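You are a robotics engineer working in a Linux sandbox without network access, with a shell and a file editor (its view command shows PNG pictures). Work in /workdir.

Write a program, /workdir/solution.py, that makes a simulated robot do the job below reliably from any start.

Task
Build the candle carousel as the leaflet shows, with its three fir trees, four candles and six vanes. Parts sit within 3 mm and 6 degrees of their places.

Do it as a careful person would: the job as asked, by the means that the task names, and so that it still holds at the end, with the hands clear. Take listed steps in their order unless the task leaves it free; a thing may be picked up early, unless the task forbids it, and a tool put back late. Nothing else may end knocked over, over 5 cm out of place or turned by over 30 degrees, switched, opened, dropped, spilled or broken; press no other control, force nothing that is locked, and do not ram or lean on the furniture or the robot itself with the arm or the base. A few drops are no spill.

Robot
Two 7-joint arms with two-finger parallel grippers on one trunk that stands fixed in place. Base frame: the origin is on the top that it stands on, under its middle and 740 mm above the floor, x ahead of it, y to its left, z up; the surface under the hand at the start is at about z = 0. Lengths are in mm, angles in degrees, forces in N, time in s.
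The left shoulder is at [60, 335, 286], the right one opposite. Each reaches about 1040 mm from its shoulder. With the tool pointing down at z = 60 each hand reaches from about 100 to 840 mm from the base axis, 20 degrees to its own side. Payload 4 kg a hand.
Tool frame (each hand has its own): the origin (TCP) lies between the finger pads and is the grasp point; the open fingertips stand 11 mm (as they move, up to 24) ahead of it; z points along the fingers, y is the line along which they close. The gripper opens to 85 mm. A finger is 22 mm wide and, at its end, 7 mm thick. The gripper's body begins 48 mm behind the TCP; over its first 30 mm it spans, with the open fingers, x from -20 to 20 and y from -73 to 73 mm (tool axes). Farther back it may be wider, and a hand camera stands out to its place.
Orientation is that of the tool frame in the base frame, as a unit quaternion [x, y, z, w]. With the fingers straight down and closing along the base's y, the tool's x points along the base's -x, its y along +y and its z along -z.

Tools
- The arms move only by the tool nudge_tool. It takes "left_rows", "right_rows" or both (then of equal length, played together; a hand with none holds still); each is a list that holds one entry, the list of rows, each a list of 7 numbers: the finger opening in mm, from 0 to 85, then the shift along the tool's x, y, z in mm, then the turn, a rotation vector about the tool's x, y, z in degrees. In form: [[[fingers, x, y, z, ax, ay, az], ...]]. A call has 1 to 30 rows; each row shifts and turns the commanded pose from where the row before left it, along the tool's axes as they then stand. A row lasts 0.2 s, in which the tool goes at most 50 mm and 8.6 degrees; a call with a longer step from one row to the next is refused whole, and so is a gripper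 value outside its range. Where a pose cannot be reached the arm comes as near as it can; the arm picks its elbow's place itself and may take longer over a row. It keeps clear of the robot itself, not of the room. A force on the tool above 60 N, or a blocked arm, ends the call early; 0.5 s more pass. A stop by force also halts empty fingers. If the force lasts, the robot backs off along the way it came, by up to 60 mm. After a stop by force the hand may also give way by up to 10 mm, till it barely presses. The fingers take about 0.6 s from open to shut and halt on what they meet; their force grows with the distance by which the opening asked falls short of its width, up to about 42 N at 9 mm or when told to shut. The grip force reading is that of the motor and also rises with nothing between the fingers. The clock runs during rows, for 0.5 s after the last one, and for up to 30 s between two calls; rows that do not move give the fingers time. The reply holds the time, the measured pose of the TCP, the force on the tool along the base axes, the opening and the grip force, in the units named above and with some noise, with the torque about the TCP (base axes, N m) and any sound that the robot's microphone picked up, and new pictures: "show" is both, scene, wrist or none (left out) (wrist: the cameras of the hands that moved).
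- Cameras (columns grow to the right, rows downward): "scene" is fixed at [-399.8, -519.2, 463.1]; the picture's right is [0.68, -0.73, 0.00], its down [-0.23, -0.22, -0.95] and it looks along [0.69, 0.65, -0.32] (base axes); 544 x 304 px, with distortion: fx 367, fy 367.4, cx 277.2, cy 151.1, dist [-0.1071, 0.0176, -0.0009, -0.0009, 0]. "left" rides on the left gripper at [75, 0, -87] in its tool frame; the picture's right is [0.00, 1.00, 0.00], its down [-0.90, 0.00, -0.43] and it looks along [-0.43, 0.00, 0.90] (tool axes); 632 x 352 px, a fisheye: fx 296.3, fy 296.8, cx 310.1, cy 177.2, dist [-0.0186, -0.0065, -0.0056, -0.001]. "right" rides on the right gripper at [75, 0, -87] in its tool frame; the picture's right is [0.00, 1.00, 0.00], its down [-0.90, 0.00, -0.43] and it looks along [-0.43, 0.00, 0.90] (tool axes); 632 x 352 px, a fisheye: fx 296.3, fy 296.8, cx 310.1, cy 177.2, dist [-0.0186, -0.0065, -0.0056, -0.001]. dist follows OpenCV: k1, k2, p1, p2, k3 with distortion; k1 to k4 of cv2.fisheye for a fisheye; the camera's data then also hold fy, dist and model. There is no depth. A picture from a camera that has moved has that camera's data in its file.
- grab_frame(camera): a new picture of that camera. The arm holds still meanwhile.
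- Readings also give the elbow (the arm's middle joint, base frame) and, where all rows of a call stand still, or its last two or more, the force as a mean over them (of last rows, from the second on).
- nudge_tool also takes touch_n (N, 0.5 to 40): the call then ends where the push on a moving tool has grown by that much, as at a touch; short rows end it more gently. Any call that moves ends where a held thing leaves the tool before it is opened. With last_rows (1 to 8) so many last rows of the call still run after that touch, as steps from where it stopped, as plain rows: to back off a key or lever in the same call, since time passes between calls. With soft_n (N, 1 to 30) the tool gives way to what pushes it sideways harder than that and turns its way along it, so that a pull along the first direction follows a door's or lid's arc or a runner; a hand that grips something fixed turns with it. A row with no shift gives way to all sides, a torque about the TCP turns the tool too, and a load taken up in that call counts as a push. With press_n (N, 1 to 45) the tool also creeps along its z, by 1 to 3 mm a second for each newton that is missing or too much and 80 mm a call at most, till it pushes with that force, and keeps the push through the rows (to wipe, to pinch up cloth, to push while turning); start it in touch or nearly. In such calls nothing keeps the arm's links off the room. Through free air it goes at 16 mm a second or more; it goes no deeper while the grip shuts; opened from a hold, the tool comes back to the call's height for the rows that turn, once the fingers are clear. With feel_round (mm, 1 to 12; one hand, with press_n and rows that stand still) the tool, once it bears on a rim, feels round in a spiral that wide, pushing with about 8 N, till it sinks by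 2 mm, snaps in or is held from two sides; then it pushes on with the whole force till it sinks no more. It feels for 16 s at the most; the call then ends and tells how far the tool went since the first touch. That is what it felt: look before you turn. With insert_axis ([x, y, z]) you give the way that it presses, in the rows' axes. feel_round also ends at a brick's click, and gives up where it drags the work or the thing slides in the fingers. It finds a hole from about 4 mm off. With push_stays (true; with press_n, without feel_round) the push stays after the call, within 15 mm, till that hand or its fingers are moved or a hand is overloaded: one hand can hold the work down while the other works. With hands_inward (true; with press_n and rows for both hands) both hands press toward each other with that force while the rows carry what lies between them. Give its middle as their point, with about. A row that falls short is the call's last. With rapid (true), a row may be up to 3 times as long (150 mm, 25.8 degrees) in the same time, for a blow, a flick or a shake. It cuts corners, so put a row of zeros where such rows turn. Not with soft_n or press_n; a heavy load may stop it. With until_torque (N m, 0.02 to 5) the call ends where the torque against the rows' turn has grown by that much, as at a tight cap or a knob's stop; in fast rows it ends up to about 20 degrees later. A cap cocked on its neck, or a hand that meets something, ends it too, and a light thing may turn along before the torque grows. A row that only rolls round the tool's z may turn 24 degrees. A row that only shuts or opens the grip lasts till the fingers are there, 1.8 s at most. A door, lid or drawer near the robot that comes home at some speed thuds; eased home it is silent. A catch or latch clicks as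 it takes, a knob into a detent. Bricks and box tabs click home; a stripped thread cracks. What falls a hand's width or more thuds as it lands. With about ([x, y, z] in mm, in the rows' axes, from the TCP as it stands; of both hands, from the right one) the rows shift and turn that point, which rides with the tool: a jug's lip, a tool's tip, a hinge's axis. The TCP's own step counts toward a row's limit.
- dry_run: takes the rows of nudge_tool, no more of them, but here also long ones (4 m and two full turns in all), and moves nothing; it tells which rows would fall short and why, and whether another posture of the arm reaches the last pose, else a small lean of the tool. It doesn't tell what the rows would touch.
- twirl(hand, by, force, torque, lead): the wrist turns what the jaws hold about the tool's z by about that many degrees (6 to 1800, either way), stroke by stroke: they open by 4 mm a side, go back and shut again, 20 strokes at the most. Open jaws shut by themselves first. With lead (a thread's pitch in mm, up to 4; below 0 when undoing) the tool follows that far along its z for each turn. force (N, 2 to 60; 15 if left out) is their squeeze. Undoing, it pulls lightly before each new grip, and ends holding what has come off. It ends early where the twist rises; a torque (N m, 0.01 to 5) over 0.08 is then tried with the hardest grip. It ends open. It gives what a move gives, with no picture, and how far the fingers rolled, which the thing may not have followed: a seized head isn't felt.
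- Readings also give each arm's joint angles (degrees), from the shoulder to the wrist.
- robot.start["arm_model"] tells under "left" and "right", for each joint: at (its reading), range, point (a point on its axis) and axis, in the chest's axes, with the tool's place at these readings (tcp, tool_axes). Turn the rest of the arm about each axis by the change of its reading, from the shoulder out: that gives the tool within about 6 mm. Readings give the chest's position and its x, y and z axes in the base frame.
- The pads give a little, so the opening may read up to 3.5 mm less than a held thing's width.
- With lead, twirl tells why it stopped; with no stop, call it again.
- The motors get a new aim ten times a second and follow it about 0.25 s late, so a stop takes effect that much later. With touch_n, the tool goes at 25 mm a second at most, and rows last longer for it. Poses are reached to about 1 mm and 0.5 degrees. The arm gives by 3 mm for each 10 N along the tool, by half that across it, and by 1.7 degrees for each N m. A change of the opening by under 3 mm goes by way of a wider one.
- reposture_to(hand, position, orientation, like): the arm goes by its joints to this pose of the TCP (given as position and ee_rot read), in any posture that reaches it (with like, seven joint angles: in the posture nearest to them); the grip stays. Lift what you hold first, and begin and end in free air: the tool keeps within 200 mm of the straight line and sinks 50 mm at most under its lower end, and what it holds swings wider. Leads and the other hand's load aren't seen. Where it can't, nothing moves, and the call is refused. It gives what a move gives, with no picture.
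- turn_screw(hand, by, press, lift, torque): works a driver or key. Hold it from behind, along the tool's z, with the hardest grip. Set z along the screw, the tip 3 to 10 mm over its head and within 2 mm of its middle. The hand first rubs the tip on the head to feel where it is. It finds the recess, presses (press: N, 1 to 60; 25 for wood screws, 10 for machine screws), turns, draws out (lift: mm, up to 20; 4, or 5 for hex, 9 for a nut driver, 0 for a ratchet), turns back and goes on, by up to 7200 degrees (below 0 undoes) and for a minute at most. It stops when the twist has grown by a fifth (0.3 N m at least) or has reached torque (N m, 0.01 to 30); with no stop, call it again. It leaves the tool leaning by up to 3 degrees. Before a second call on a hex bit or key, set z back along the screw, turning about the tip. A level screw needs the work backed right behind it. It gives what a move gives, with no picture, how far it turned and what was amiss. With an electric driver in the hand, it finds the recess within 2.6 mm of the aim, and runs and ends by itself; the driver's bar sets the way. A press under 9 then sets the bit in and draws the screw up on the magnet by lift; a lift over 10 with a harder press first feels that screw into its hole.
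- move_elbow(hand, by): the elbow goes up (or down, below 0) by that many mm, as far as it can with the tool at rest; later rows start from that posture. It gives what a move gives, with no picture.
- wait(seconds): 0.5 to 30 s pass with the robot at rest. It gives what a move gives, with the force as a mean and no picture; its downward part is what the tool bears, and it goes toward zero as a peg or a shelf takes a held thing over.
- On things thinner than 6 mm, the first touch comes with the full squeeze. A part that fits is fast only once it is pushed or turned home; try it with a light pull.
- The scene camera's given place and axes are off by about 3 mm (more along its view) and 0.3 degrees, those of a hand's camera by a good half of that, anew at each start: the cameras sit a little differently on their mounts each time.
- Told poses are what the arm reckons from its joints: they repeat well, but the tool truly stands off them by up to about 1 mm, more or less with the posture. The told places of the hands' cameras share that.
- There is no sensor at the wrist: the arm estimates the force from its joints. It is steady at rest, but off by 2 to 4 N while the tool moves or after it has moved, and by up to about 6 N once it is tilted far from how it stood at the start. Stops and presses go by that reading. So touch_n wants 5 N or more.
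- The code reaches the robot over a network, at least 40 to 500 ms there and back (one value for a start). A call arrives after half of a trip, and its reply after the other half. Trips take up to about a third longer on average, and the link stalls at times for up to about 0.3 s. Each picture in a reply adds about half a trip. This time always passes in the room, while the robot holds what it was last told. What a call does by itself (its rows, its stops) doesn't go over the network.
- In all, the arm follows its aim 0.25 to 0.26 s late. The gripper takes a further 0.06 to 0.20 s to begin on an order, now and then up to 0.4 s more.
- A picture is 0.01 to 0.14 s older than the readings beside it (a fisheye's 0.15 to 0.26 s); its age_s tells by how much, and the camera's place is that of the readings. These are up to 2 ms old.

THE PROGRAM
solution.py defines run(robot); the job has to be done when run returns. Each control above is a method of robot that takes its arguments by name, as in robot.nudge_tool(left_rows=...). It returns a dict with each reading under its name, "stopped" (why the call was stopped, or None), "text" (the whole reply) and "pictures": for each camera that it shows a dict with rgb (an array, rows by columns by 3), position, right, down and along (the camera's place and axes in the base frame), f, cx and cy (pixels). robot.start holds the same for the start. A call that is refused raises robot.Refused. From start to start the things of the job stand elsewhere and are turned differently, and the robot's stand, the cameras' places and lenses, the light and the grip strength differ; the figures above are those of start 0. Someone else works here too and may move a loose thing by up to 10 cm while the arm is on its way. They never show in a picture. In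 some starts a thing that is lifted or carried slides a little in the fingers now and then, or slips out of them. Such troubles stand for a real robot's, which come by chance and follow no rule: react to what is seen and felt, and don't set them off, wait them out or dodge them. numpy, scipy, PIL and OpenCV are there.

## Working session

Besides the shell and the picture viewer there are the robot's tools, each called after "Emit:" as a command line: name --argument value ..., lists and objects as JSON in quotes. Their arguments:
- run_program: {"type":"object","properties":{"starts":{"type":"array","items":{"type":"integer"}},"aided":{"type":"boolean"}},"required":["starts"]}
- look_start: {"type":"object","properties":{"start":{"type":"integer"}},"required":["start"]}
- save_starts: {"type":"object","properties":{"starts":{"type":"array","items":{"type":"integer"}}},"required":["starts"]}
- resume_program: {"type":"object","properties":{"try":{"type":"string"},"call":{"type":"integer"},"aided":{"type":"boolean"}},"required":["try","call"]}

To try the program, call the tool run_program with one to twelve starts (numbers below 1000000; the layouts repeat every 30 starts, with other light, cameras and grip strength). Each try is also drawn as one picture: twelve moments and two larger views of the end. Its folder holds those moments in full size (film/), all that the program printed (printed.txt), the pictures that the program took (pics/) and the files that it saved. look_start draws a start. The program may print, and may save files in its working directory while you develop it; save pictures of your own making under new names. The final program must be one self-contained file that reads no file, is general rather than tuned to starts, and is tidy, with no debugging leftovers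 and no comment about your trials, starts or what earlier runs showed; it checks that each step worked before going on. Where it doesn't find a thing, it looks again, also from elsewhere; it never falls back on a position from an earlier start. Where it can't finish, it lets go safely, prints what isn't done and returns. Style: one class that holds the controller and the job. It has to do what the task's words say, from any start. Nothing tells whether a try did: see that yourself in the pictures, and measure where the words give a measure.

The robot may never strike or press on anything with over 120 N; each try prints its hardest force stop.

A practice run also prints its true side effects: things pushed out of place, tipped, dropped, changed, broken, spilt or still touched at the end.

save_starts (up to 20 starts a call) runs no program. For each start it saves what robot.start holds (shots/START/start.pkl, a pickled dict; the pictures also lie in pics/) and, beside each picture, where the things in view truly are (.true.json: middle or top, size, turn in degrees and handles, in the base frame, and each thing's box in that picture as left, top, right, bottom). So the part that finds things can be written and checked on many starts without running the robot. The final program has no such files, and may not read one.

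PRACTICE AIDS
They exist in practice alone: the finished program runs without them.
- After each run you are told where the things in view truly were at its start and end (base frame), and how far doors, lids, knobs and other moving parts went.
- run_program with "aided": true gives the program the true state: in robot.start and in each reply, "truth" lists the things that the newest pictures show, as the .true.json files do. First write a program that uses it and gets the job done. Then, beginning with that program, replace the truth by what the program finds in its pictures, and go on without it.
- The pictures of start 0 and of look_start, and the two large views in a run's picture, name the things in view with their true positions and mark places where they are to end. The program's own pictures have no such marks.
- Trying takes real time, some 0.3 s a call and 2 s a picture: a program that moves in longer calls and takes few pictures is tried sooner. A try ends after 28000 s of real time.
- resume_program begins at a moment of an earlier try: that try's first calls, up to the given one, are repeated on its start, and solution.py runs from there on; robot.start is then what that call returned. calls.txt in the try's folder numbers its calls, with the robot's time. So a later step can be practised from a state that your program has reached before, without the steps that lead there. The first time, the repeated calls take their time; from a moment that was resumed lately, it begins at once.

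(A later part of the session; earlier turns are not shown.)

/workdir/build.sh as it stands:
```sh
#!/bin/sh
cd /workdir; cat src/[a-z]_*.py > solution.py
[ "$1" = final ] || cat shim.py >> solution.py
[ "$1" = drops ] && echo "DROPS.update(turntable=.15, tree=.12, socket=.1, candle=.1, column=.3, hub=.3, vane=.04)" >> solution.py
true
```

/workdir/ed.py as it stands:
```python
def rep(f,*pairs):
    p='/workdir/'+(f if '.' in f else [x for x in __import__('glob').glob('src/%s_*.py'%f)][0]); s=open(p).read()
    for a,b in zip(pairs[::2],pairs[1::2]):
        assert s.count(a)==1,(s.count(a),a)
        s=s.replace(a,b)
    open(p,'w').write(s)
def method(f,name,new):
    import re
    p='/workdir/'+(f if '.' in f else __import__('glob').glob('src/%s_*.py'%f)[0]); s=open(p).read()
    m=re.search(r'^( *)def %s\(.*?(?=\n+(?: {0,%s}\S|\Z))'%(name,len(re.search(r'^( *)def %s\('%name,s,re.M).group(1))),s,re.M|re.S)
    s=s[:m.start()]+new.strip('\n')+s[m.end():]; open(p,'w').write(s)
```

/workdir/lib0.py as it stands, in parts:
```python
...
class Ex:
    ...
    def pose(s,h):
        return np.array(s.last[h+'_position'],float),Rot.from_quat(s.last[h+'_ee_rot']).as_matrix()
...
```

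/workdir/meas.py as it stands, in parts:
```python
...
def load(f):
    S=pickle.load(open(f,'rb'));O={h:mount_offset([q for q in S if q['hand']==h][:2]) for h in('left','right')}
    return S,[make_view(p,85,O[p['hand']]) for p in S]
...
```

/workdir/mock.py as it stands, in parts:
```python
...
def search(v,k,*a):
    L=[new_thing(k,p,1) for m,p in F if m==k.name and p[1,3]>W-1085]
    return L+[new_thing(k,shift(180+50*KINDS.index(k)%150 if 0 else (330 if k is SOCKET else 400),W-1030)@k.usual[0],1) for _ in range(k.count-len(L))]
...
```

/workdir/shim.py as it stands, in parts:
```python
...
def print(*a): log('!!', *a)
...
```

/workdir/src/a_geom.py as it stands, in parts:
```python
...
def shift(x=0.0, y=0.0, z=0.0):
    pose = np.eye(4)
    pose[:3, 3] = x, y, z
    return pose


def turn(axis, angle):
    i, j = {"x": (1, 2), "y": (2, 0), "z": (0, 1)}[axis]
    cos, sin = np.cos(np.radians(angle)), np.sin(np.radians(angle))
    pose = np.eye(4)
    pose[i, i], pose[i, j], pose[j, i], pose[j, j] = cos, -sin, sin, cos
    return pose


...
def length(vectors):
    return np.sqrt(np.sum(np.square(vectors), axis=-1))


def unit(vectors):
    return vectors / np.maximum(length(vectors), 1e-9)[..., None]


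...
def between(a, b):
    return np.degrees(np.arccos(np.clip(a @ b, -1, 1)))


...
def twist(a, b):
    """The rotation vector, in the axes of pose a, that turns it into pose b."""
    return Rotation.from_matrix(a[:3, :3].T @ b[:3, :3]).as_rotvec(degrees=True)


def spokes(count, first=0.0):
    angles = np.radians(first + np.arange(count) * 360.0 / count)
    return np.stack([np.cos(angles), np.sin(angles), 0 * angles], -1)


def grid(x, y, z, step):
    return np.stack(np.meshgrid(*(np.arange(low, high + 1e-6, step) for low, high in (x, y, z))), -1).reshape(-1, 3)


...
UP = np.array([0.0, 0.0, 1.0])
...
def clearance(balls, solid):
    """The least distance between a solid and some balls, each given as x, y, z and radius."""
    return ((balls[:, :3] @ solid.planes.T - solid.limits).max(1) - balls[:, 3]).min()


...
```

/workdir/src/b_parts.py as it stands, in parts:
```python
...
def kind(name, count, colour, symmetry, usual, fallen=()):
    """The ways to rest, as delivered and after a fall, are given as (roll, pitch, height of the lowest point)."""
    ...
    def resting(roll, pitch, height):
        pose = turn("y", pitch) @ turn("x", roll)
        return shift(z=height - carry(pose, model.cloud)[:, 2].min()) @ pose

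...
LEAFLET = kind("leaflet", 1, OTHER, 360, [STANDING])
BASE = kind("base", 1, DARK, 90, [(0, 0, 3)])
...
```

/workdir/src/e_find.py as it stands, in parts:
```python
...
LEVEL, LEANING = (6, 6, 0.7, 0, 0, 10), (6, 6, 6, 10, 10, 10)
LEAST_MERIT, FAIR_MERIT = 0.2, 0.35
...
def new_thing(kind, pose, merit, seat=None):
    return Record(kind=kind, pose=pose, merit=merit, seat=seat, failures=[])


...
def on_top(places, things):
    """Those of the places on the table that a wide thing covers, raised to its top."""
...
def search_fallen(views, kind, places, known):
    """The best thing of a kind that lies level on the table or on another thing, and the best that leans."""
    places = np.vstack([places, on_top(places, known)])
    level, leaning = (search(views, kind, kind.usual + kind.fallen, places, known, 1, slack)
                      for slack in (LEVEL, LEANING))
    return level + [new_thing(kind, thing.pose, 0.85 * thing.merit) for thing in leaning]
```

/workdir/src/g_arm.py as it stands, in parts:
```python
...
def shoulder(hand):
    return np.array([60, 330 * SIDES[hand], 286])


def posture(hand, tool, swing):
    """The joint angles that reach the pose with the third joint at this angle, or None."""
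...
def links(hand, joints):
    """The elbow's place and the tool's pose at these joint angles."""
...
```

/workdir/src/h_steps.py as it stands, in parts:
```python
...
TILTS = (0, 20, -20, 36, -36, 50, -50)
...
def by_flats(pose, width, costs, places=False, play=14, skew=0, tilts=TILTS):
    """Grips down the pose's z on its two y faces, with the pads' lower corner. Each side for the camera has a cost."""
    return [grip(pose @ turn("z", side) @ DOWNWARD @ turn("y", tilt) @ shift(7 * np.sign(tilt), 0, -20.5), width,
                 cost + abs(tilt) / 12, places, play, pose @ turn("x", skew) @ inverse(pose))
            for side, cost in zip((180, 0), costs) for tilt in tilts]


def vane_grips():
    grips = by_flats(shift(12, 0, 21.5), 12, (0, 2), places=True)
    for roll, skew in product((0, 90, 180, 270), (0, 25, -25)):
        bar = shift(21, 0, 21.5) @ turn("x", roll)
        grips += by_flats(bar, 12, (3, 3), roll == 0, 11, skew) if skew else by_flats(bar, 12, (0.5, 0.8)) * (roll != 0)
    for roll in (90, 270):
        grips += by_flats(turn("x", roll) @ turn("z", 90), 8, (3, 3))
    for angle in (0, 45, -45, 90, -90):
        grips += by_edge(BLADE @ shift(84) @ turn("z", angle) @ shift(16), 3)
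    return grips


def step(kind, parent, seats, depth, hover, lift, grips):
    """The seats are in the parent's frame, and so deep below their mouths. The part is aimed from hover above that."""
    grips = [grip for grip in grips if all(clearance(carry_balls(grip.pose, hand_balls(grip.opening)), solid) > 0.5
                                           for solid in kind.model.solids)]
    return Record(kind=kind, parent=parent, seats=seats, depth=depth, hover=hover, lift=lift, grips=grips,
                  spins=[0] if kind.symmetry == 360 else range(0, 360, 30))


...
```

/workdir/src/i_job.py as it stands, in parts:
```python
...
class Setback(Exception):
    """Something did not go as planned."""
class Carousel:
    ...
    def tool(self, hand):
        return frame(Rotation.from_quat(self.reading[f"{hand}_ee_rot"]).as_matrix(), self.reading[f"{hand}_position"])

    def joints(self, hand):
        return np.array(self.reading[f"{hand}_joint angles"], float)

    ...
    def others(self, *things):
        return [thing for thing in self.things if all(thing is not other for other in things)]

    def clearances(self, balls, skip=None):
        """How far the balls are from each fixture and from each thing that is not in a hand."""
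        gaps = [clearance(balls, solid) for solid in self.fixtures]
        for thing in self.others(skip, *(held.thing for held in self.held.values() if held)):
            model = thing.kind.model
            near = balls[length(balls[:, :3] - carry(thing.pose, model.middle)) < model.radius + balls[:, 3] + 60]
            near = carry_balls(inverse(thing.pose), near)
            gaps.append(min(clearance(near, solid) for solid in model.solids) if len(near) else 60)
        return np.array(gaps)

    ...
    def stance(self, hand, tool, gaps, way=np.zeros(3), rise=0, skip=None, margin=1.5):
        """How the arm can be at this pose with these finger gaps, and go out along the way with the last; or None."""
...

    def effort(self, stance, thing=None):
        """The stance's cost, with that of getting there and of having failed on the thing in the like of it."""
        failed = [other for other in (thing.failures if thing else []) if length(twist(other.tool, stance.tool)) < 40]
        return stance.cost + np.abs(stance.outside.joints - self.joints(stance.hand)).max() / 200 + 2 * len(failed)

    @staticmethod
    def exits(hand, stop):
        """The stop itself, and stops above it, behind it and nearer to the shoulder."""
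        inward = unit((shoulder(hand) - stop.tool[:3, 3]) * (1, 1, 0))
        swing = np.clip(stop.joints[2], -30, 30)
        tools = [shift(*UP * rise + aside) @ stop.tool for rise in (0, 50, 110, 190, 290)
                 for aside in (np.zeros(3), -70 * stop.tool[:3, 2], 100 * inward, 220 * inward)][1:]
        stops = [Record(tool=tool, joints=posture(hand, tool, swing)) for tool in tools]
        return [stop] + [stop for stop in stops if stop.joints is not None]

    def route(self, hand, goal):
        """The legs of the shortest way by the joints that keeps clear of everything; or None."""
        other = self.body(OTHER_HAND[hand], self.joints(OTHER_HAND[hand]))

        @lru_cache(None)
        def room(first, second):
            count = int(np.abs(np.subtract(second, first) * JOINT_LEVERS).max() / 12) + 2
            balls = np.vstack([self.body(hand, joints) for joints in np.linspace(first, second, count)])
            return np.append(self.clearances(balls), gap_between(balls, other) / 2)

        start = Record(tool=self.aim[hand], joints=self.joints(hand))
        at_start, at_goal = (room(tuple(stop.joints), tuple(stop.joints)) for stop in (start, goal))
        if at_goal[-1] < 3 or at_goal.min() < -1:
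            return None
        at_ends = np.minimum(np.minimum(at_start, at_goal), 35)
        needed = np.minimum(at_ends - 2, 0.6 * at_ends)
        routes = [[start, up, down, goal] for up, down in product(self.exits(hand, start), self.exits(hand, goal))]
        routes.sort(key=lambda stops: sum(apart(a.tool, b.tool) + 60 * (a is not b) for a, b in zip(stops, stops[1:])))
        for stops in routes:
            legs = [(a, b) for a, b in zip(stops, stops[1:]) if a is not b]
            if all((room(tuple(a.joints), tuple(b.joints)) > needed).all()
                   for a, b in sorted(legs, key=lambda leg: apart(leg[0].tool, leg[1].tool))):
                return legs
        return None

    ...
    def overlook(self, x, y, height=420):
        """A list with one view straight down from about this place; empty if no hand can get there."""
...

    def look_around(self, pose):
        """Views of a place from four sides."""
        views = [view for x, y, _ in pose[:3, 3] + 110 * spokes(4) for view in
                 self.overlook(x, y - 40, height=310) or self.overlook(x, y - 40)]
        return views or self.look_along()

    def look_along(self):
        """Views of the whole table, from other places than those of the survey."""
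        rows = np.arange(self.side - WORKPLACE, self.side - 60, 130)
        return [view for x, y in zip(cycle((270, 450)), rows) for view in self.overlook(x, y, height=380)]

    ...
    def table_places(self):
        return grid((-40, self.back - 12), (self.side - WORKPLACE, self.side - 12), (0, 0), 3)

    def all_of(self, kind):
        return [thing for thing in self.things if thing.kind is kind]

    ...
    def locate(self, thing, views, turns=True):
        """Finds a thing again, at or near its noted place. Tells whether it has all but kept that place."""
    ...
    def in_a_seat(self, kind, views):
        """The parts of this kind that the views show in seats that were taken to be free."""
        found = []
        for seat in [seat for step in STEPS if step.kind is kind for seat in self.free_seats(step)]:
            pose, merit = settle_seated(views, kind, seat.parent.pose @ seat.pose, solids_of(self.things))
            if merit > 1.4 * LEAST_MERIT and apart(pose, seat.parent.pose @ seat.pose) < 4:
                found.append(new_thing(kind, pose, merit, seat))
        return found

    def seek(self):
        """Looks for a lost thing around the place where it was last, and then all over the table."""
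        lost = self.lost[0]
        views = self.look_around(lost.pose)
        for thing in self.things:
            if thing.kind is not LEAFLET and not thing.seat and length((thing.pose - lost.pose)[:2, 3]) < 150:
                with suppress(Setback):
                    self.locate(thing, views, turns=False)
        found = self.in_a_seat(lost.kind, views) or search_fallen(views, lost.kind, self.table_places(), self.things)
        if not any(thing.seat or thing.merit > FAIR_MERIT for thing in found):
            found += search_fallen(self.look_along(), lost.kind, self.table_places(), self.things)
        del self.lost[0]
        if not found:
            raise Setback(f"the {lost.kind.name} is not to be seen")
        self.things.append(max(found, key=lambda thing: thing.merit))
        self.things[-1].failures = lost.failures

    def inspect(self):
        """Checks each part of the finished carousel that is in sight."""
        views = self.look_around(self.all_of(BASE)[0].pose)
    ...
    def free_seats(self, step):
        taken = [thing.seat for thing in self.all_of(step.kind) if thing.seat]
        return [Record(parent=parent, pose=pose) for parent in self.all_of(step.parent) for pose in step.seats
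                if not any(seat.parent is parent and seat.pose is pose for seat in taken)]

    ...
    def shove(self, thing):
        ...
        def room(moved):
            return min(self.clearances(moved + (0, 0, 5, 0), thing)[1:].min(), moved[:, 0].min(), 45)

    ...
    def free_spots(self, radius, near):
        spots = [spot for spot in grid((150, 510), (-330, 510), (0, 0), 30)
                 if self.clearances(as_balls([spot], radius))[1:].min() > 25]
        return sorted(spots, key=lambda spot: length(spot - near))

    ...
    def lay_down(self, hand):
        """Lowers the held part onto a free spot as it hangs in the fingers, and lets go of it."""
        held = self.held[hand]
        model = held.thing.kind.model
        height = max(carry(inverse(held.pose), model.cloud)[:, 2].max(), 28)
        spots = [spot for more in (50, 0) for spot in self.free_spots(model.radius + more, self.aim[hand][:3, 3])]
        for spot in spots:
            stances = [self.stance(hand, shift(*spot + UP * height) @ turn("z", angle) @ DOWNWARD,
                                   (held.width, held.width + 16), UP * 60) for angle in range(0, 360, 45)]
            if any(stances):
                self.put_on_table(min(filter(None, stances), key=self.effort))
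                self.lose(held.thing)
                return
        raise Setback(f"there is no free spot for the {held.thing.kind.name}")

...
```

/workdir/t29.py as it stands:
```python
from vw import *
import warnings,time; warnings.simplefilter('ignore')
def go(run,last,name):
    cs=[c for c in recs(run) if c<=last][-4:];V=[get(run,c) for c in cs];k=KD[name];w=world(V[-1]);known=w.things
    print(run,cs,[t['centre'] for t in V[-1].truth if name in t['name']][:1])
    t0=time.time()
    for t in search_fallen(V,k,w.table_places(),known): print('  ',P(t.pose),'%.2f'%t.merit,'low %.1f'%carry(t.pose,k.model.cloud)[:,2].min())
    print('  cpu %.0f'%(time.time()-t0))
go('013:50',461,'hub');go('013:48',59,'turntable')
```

```bash
cd /workdir && python3 - <<'E'
from ed import *
rep('e','''    return level + [new_thing(kind, thing.pose, 0.85 * thing.merit) for thing in leaning]
''','''    for thing in leaning:
        thing.merit *= 0.88 - min(between(thing.pose[2, :3], rest[2, :3]) for rest in rests) / 150
    return level + leaning
''','''    places = np.vstack([places, on_top(places, known)])
    level, leaning = (search(views, kind, kind.usual + kind.fallen, places, known, 1, slack)
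                      for slack in (LEVEL, LEANING))
''','''    places, rests = np.vstack([places, on_top(places, known)]), kind.usual + kind.fallen
    level, leaning = (search(views, kind, rests, places, known, 1, slack) for slack in (LEVEL, LEANING))
''')
rep('h','''        grips += by_flats(turn("x", roll) @ turn("z", 90), 8, (3, 3))
''','''        tenon = turn("x", roll) @ turn("z", 90)
        grips += by_flats(tenon, 8, (3, 3), tilts=TILTS[:3]) + by_flats(shift(z=6) @ tenon, 8, (3, 3), tilts=TILTS[3:])
''')
method('i','exits','''
    def exits(hand, stop):
        """The stop itself, and stops above it, behind it, nearer to the shoulder and farther to the front."""
        inward = unit((shoulder(hand) - stop.tool[:3, 3]) * (1, 1, 0))
        tools = [shift(*UP * rise + aside) @ stop.tool for rise in (0, 50, 110, 190, 290)
                 for aside in (np.zeros(3), -70 * stop.tool[:3, 2], 100 * inward, 220 * inward)][1:]
        postures = [posture(hand, tool, np.clip(stop.joints[2], -30, 30)) for tool in tools]
        postures = [joints for joints in postures if joints is not None]
        postures += [np.append(np.clip(joints[0], -45, 45), joints[1:]) for joints in postures if abs(joints[0]) > 80]
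        return [stop] + [Record(tool=links(hand, joints)[1], joints=joints) for joints in postures]
''')
method('i','effort','''
    def effort(self, stance, thing=None):
        """The stance's cost, with that of getting there and of having failed on the thing in the like of it."""
        failed = sum(length(twist(other.tool, stance.tool)) < 40 for other in (thing.failures if thing else []))
        journey = np.abs(stance.outside.joints - self.joints(stance.hand)).max()
        return stance.cost + journey / 200 + failed * (failed + 1)
''')
method('i','look_around','''
    def look_around(self, pose):
        """Views of a place from four sides, as far as the walls allow."""
        middle = np.clip(pose[:3, 3] - (0, 40, 0), (250, -np.inf, 0), (self.back - 300, self.side - 260, 0))
        views = [view for x, y, _ in middle + 110 * spokes(4)
                 for view in self.overlook(x, y, height=310) or self.overlook(x, y)]
        return views or self.look_along()
''')
method('i','seek','''
    def seek(self):
        """Looks for a lost thing around the place where it was last, and then all over the table."""
        lost = self.lost[0]
        views = self.look_around(lost.pose)
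        for thing in self.resting():
            if thing.kind is not LEAFLET and not thing.seat and length((thing.pose - lost.pose)[:2, 3]) < 150:
                with suppress(Setback):
                    self.locate(thing, views, turns=False)
        found = self.in_a_seat(lost.kind, views)
        found += search_fallen(views, lost.kind, self.table_places(), self.things + found)
        if not any(thing.merit > FAIR_MERIT for thing in found):
            found += search_fallen(self.look_along(), lost.kind, self.table_places(), self.things)
        del self.lost[0]
        if not found:
            raise Setback(f"the {lost.kind.name} is not to be seen")
        self.things.append(max(found, key=lambda thing: thing.merit))
        self.things[-1].failures = lost.failures
''')
rep('i','if merit > 1.4 * LEAST_MERIT and','if merit > FAIR_MERIT and',
'''    def clearances(self, balls, skip=None):
        """How far the balls are from each fixture and from each thing that is not in a hand."""
        gaps = [clearance(balls, solid) for solid in self.fixtures]
        for thing in self.others(skip, *(held.thing for held in self.held.values() if held)):
''','''    def resting(self, skip=None):
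        return self.others(skip, *(held.thing for held in self.held.values() if held))

    def clearances(self, balls, skip=None):
        """How far the balls are from each fixture and from each thing that is not in a hand."""
        gaps = [clearance(balls, solid) for solid in self.fixtures]
        for thing in self.resting(skip):
''',
'grid((150, 510), (-330, 510), (0, 0), 30)','grid((150, 510), (-330, self.side), (0, 0), 30)',
'for more in (50, 0) for spot','for more in (50, 0, -20) for spot',
'''        return [Record(parent=parent, pose=pose) for parent in self.all_of(step.parent) for pose in step.seats
''','''        parents = [parent for parent in self.all_of(step.parent) if parent.seat or parent.kind is BASE]
        return [Record(parent=parent, pose=pose) for parent, pose in product(parents, step.seats)
''')
E
grep -n -B2 "def exits" src/i_job.py; python3 t29.py; cat mockall.sh; ./build.sh; timeout 500 python3 mock.py 5 | tail -5
```

```text
146-
147-    @staticmethod
148:    def exits(hand, stop):
013:50 [449, 452, 459, 461] [[595.0, 596.0, 21.0]]
   [598.  596.6  -1.3] [17.9  0.  -0. ] 0.60 low -0.3
   [587.  584.1  39.4] [-46.4   3.6 172.1] 0.52 low -2.9
  cpu 25
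013:48 [48, 51, 53, 59] [[464.0, 128.0, 17.0]]
   [464.3 127.8  -0.9] [-5.9 -0.   0. ] 0.76 low 0.1
   [464.3 127.9  -0.8] [114.2   0.2  -0.3] 0.67 low -0.1
  cpu 23
export OMP_NUM_THREADS=1 OPENBLAS_NUM_THREADS=1; cd /workdir
echo 0 5 8 9 10 12 16 18 21 24 26 29 | xargs -n1 -P2 python3 mock.py
for n in 0 5 8 9 10 12 16 18 21 24 26 29; do echo "== $n: put $(grep -c ^PUT /tmp/mock$n/log.txt) setdown $(grep -c ^SETD /tmp/mock$n/log.txt) meet $(grep -c ^MEET /tmp/mock$n/log.txt) $(tail -1 /tmp/mock$n/log.txt)"; grep '^!!' /tmp/mock$n/log.txt | uniq -c; done
```

```bash
cd /workdir && python3 - <<'E'
from ed import *
rep('i','self.things.append(max(found, key=lambda thing: thing.merit))','self.things.append(max(found, key=lambda thing: thing.merit * (1.4 if thing.seat else 1)))',
'[1:].min(), moved[:, 0].min(), 45)','[1:].min(), (moved[:, 0].min() + 80) / 3, 45)')
E
./build.sh; time timeout 570 sh mockall.sh
```

```text
== 0: put 20 setdown 0 meet 12 END 1093 s sim, 86 s real, 530 calls
      1 !! The carousel is built.
== 5: put 20 setdown 0 meet 10 END 986 s sim, 59 s real, 471 calls
      1 !! The carousel is built.
== 8: put 20 setdown 0 meet 12 END 1094 s sim, 110 s real, 542 calls
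      1 !! The carousel is built.
== 9: put 20 setdown 0 meet 7 END 953 s sim, 43 s real, 465 calls
      1 !! The carousel is built.
== 10: put 20 setdown 0 meet 9 END 1030 s sim, 124 s real, 505 calls
      1 !! The carousel is built.
== 12: put 20 setdown 0 meet 8 END 965 s sim, 69 s real, 472 calls
      1 !! The carousel is built.
== 16: put 26 setdown 0 meet 8 END 1005 s sim, 36 s real, 481 calls
      7 !! Setback: there is no free way for the left hand
      1 !! Traceback (most recent call last):
== 18: put 20 setdown 0 meet 8 END 917 s sim, 41 s real, 450 calls
      1 !! The carousel is built.
== 21: put 20 setdown 0 meet 12 END 1083 s sim, 86 s real, 523 calls
      1 !! The carousel is built.
== 24: put 20 setdown 0 meet 11 END 1071 s sim, 106 s real, 517 calls
      1 !! The carousel is built.
== 26: put 20 setdown 0 meet 10 END 979 s sim, 62 s real, 473 calls
      1 !! The carousel is built.
== 29: put 20 setdown 0 meet 8 END 982 s sim, 86 s real, 472 calls
      1 !! The carousel is built.
real	8m9.816s
user	15m8.653s
sys	0m1.086s
```

```bash
cd /workdir && grep -n -v "^  c" /tmp/mock16/log.txt | grep -B14 -A50 -m1 "no free way" | cut -c1-230; grep found /tmp/mock16/log.txt | head -4; cat mock.py
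```

```text
277:PUT candle left [196.2 320.   94.6] [ -4.1  19.9 179.9] cost 1.6
286:PICK column [480.5 607.7  -1.5] left grip 0 [480.3 607.6 113.5] [  30.    -0.2 -180. ] cost 0.0 cpu 0.1
295:PUT column left [251.5 250.9 182.6] [ -64.1   -0.1 -179.9] cost 1.4
304:PICK hub [559.2 600.8  -1.8] left grip 0 [559.1 600.5  47.2] [ -64.9    0.2 -179.8] cost 0.1 cpu 0.1
313:PUT hub left [251.4 250.9 226.6] [-154.1    0.1 -179.9] cost 1.1
322:PICK vane [418.  419.3   4. ] left grip 42 [395.7 405.2  29.1] [-12.3   5.3 172.2] cost 2.1 cpu 0.2
330:MEET left ['[481.4   7.3  91.6] [ 90.  45. 180.]', '[481.4 -63.1 132.9] [ -44.8   35.1 -149.9]'] cpu 0.2
343:MEET right ['[480.1 -62.  134. ] [  26.8  -24.2 -140.9]', '[480.1  14.7  86.2] [ 90.  45. 180.]'] cpu 0.1
353:PUT vane left [248.6 211.  226.1] [ 85.9   0.  179.9] cost 1.9
362:PICK vane [272.  511.   14.9] left grip 0 [272.1 496.9  56.2] [ 90.4  -2.8 180. ] cost 2.4 cpu 0.3
372:PUT vane left [218.3 273.3 226. ] [ -34.1   -0.1 -180. ] cost 2.2
373: noroute left [-35.5  12.    0.  134.5   4.4  31.9 -58.6] [ 18.9 -18.8   0.  128.9  -0.   69.7  15.2] [(11, -5), (18, 7)] arm 372 goal 372
377: noroute left [-35.5  12.    0.  134.5   4.4  31.9 -58.6] [ 18.9 -18.8   0.  128.9  -0.   69.7  15.2] [(11, -5), (18, 7)] arm 509 goal 522
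381: noroute left [  0. -15.   0.  70.   0.  62.   0.] [ 18.9 -18.8   0.  128.9  -0.   69.7  15.2] [(11, -5), (14, 17), (18, 15)] arm 501 goal 522
382:!! Setback: there is no free way for the left hand
383:PUT vane left [254.3 290.8 226.1] [ -94.1   -0.  -179.9] cost 2.0
391:PICK vane [119.3 525.3   3.8] left grip 43 [132.3 502.8  29.8] [ 72.3  24.7 171.3] cost 2.2 cpu 0.2
403:MEET left ['[411.4  77.6  97. ] [ 90.  55. 180.]', '[411.4   0.1 124.8] [ -38.8   41.8 -140.3]'] cpu 0.3
418:MEET right ['[480.1 -62.  134. ] [  26.8  -24.2 -140.9]', '[480.1  14.7  86.2] [ 90.  45. 180.]'] cpu 0.1
428:PUT vane left [215.5 233.4 226. ] [ 25.9  -0.1 179.9] cost 2.7
438:PICK vane [407.8 557.6  14.1] left grip 0 [407.7 571.9  55.4] [ -89.7   -3.1 -180. ] cost 2.1 cpu 0.3
448:PUT vane left [287.4 268.4 226.1] [-154.1    0.1 -179.9] cost 2.5
456:PICK vane [545.5 508.7   3.5] left grip 42 [569.4 519.6  28.8] [160.3   5.1 171.8] cost 2.6 cpu 0.1
467:MEET left ['[481.4   7.4  91.7] [  90.   45. -180.]', '[481.4 -63.1 132.9] [ -44.8   35.1 -149.9]'] cpu 0.3
480:MEET right ['[480.1 -62.  134. ] [  26.8  -24.2 -140.9]', '[480.1  14.7  86.2] [ 90.  45. 180.]'] cpu 0.1
490:PUT vane left [218.3 273.3 226. ] [ -34.1   -0.1 -180. ] cost 3.4
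491: noroute left [ 12.9  44.2   0.  109.8 -76.3  45.2 -37. ] [ 18.9 -18.8   0.  128.9  -0.   69.7  15.2] [(11, -5), (14, 14), (18, 8), (33, -3), (35, 3)] arm 21 goal 372
495: noroute left [ 12.9  44.2   0.  109.8 -76.3  45.2 -37. ] [ 18.9 -18.8   0.  128.9  -0.   69.7  15.2] [(11, -5), (14, 14), (18, 8), (33, -3), (35, 3)] arm 443 goal 522
499: noroute left [  0. -15.   0.  70.   0.  62.   0.] [ 18.9 -18.8   0.  128.9  -0.   69.7  15.2] [(11, -5), (14, 17), (18, 15)] arm 501 goal 522
500:!! Setback: there is no free way for the left hand
501:PUT vane left [284.6 228.5 226.2] [145.9   0.1 180. ] cost 4.7
509:PICK vane [274.  665.8   3. ] left grip 48 [265.5 640.9  28.7] [-153.2   -5.2 -172. ] cost 2.3 cpu 0.1
519:MEET left ['[481.5   7.7  92. ] [-90. -45. 180.]', '[481.4 -63.1 132.9] [ -44.8   35.1 -149.9]'] cpu 1.1
535:MEET right ['[480.1 -62.  134. ] [  26.8  -24.2 -140.9]', '[480.1  14.7  86.2] [ 90.  45. 180.]'] cpu 0.6
547:PUT vane left [218.3 273.3 226. ] [ -34.1   -0.1 -180. ] cost 3.4
548: noroute left [ 12.9  44.2   0.  109.8 -76.3  45.2 -37. ] [ 18.9 -18.8   0.  128.9  -0.   69.7  15.2] [(11, -5), (14, 14), (18, 8), (33, -3), (34, 3)] arm 21 goal 372
552: noroute left [ 12.9  44.2   0.  109.8 -76.3  45.2 -37. ] [ 18.9 -18.8   0.  128.9  -0.   69.7  15.2] [(11, -5), (14, 14), (18, 8), (33, -3), (34, 3)] arm 443 goal 522
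556: noroute left [  0. -15.   0.  70.   0.  62.   0.] [ 18.9 -18.8   0.  128.9  -0.   69.7  15.2] [(11, -5), (14, 17), (18, 15)] arm 501 goal 522
557:!! Setback: there is no free way for the left hand
558:PUT vane left [218.3 273.3 226. ] [ -34.1   -0.1 -180. ] cost 3.4
559: noroute left [  0. -15.   0.  70.   0.  62.   0.] [ 18.9 -18.8   0.  128.9  -0.   69.7  15.2] [(11, -5), (14, 17), (18, 15)] arm 501 goal 522
560: noroute left [  0. -15.   0.  70.   0.  62.   0.] [ 18.9 -18.8   0.  128.9  -0.   69.7  15.2] [(11, -5), (14, 17), (18, 15)] arm 501 goal 522
561: noroute left [  0. -15.   0.  70.   0.  62.   0.] [ 18.9 -18.8   0.  128.9  -0.   69.7  15.2] [(11, -5), (14, 17), (18, 15)] arm 501 goal 522
562:!! Setback: there is no free way for the left hand
563:PUT vane left [218.3 273.3 226. ] [ -34.1   -0.1 -180. ] cost 3.4
564: noroute left [  0. -15.   0.  70.   0.  62.   0.] [ 18.9 -18.8   0.  128.9  -0.   69.7  15.2] [(11, -5), (14, 17), (18, 15)] arm 501 goal 522
565: noroute left [  0. -15.   0.  70.   0.  62.   0.] [ 18.9 -18.8   0.  128.9  -0.   69.7  15.2] [(11, -5), (14, 17), (18, 15)] arm 501 goal 522
566: noroute left [  0. -15.   0.  70.   0.  62.   0.] [ 18.9 -18.8   0.  128.9  -0.   69.7  15.2] [(11, -5), (14, 17), (18, 15)] arm 501 goal 522
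567:!! Setback: there is no free way for the left hand
568:PUT vane left [218.3 273.3 226. ] [ -34.1   -0.1 -180. ] cost 3.4
569: noroute left [  0. -15.   0.  70.   0.  62.   0.] [ 18.9 -18.8   0.  128.9  -0.   69.7  15.2] [(11, -5), (14, 17), (18, 15)] arm 501 goal 522
570: noroute left [  0. -15.   0.  70.   0.  62.   0.] [ 18.9 -18.8   0.  128.9  -0.   69.7  15.2] [(11, -5), (14, 17), (18, 15)] arm 501 goal 522
571: noroute left [  0. -15.   0.  70.   0.  62.   0.] [ 18.9 -18.8   0.  128.9  -0.   69.7  15.2] [(11, -5), (14, 17), (18, 15)] arm 501 goal 522
572:!! Setback: there is no free way for the left hand
573:PUT vane left [218.3 273.3 226. ] [ -34.1   -0.1 -180. ] cost 3.4
574: noroute left [  0. -15.   0.  70.   0.  62.   0.] [ 18.9 -18.8   0.  128.9  -0.   69.7  15.2] [(11, -5), (14, 17), (18, 15)] arm 501 goal 522
575: noroute left [  0. -15.   0.  70.   0.  62.   0.] [ 18.9 -18.8   0.  128.9  -0.   69.7  15.2] [(11, -5), (14, 17), (18, 15)] arm 501 goal 522
576: noroute left [  0. -15.   0.  70.   0.  62.   0.] [ 18.9 -18.8   0.  128.9  -0.   69.7  15.2] [(11, -5), (14, 17), (18, 15)] arm 501 goal 522
577:!! Setback: there is no free way for the left hand
578:LAYDOWN
586:SEEK vane [522. 690.   0.] [-180.    0.    0.]
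593:!! Traceback (most recent call last):
594:  File "/workdir/mock.py", line 39, in <module>
595:    try: c.build()
596:         ~~~~~~~^^
 found leaflet 1.00 [548. 247.   0.] [0. 0. 0.]
 found leaflet 1.00 [ 548. -628.    0.] [0. 0. 0.]
 found base 1.00 [251.8 250.7  -0.4] [-4.1 -0.1 -0. ]
 found vane rack 1.00 [340.2 534.2  -1.5] [-179.8    0.1    0.1]
import sys,os,glob
src=open('/workdir/solution.py').read(); os.makedirs('/tmp/mock%s'%sys.argv[1],exist_ok=True); os.chdir('/tmp/mock%s'%sys.argv[1]); exec(src)
class Fake:
    class Refused(Exception): pass
    def __init__(s,n): s.start=pickle.load(open(f'/workdir/shots/{n}/start.pkl','rb')); s.r=dict(s.start); s.T={h:frame(Rotation.from_quat(s.r[h+'_ee_rot']).as_matrix(),s.r[h+'_position']) for h in SIDES}
    def put(s,h,T,q):
        s.T[h]=T; s.r=dict(s.r); s.r[h+'_position']=T[:3,3]; s.r[h+'_ee_rot']=Rotation.from_matrix(T[:3,:3]).as_quat()
        if q is not None: s.r[h+'_joint angles']=q
        return s.r
    def reposture_to(s,hand,position,orientation,like):
        s.r['clock']+=1+abs(np.subtract(like,s.r[hand+'_joint angles'])).max()/20
        return s.put(hand,frame(Rotation.from_quat(orientation).as_matrix(),position),like)
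    def nudge_tool(s,**a):
        h='left' if 'left_rows' in a else 'right';T=s.T[h]
        for r in a[h+'_rows'][0]: T=T@frame(Rotation.from_rotvec(r[4:],degrees=True).as_matrix(),r[1:4]); s.r['clock']+=.2
        s.r['clock']+=.7; s.r[h+'_finger_gap']=r[0] or s.width[h]
        return s.put(h,T,posture(h,T,s.r[h+'_joint angles'][2]) if s.r[h+'_joint angles'][1]>-40 else None)
class Mock(Logged):
    pass
    def look(s,h):
        assert s.calls<1500
        return Record(tool=s.tool(h))
    def locate(s,*a,**k): return True
    def check(s,*a): pass
    def inspect(s): s.inspected=True
    def swing(s,h,a,b): super().swing(h,a,b); s.reading=s.robot.put(h,s.robot.T[h],b.joints)
    def measure_grip(s,*a,**k): pass
    def take(s,h,t,g,*a): s.robot.width[h]=g.width; return super().take(h,t,g,*a)
    def lower_into(s,h,goal,*a): s.glide(h,goal,4)
n=sys.argv[1]; F=pickle.load(open(glob.glob(f'/workdir/runs/007_start{n}/found.pkl')[0],'rb'))
base=F[0][1]; W={0:743,10:545,12:542,16:845,18:1046,21:695,24:548,26:1142,29:695,5:944,8:542,9:692}[int(n)]; B=696 if n in('21','29') else 750
def find_wall(v,axis,across,along): return B if axis==0 else (W if W<across[1] else None)
def find_leaflets(v,b,s): return [new_thing(LEAFLET,shift(b-202,s-y),1) for y in(598,1473)]
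def search(v,k,*a):
    L=[new_thing(k,p,1) for m,p in F if m==k.name and p[1,3]>W-1085]
    return L+[new_thing(k,shift(180+50*KINDS.index(k)%150 if 0 else (330 if k is SOCKET else 400),W-1030)@k.usual[0],1) for _ in range(k.count-len(L))]
def fit(v,m,pose,*a,**k): return pose,1
r=Fake(n); r.width={}; c=Mock(r)
try: c.build()
except Exception: log('!!',traceback.format_exc())
log('END %.0f s sim, %.0f s real, %d calls' % (c.reading['clock'], time.time() - c.t0, c.calls))
```

```bash
cd /workdir && python3 - <<'E'
import json,glob,numpy as np
for n in range(30):
    B=set()
    for f in glob.glob(f'shots/{n}/*.true.json')+glob.glob(f'shots/{n}/pics/*.true.json'):
        d=json.load(open(f)); d=d if isinstance(d,list) else d.get('things',d)
        for t in d:
            if 'base' in t['name']: B.add(tuple(t.get('centre',t.get('top'))[:2]))
    print(n,[(b,round(min(np.hypot(b[0]-60,b[1]-y) for y in(330,-330)))) for b in B],end=' | ')
E
echo; grep -H "found base" runs/01[0-3]*/log.txt | sed 's/runs.//;s/.log.txt: found base//' | cut -c1-50 | sort -t t -k3 -n -u
```

```text
0 [((380.0, 181.0), 353)] | 1 [((379.0, 22.0), 443)] | 2 [((401.0, 245.0), 351)] | 3 [((385.0, 211.0), 346)] | 4 [((379.0, 45.0), 428)] | 5 [((394.0, 353.0), 335)] | 6 [((384.0, 243.0), 335)] | 7 [((340.0, 205.0), 307)] | 8 [((376.0, -47.0), 424)] | 9 [((279.0, 105.0), 314)] | 10 [((391.0, -46.0), 436)] | 11 [((394.0, 83.0), 415)] | 12 [((398.0, -50.0), 439)] | 13 [((363.0, 44.0), 417)] | 14 [((404.0, 36.0), 453)] | 15 [((373.0, 46.0), 423)] | 16 [((250.0, 251.0), 206)] | 17 [((393.0, 151.0), 378)] | 18 [((386.0, 436.0), 343)] | 19 [((363.0, 268.0), 309)] | 20 [((402.0, 358.0), 343)] | 21 [((348.0, 81.0), 381)] | 22 [((323.0, 176.0), 305)] | 23 [((401.0, 143.0), 389)] | 24 [((390.0, -66.0), 423)] |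 25 [((383.0, 33.0), 439)] | 26 [((361.0, 547.0), 371)] | 27 [((398.0, 188.0), 367)] | 28 [((357.0, -14.0), 434)] | 29 [((327.0, 88.0), 360)] | 
010_start31 0.90 [378.1  22.7   0.6] [-2.4  0.   0
010_start32 0.83 [400.4 244.6  -1.1] [-0.4  0.  -0
010_start33 0.79 [385.1 209.7  -3.6] [ 0.4 -0.  -0
010_start34 0.78 [379.8  44.8  -0.4] [ 0.1 -0.  -0
010_start36 0.74 [383.6 241.8   4.1] [ 3.7 -0.  -0
010_start37 0.83 [340.3 204.8  -2. ] [-1.6 -0.   0
010_start38 0.88 [376.3 -46.7   0.2] [-7.5 -0.  -0
010_start40 0.85 [391.2 -45.8  -0.4] [ 6.2  0.  -0
012_start41 0.83 [392.9  83.5  -1.4] [ 5.  0. -0.]
012_start42 0.90 [396.9 -50.3  -0.4] [-6.9  0.  -0
012_start43 0.79 [364.4  43.7   1.4] [ 3.2 -0.  -0
012_start44 0.85 [404.2  36.   -1.3] [ 2.7  0.  -0
012_start45 0.89 [373.4  46.3   0.4] [-5.9 -0.  -0
013_start47 0.89 [393.5 150.6   0.5] [-0.  0. -0.]
013_start48 0.88 [385.2 436.4   0.8] [ 2.2  0.  -0
013_start49 0.71 [363.7 268.1   0.5] [-0.2 -0.  -0
013_start50 0.87 [404.4 357.3   0.9] [ 6.7 -0.  -0
013_start51 0.87 [347.3  79.9   1. ] [ 8.8  0.  -0
013_start52 0.82 [322.9 175.2   1.3] [-5.3  0.  -0
```

```bash
cd /workdir && python3 - <<'E'
from ed import *
rep('i','if at_goal[-1] < 3 or at_goal.min() < -1:','if at_goal[-1] < 3 or at_goal[len(self.fixtures):].min() < -1 or at_goal.min() < -20:')
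E
./build.sh; timeout 500 python3 mock.py 16; grep '^!!\|END' /tmp/mock16/log.txt; ./build.sh drops
```

```text
!! The carousel is built.
END 969 s sim, 38 s real, 465 calls
```

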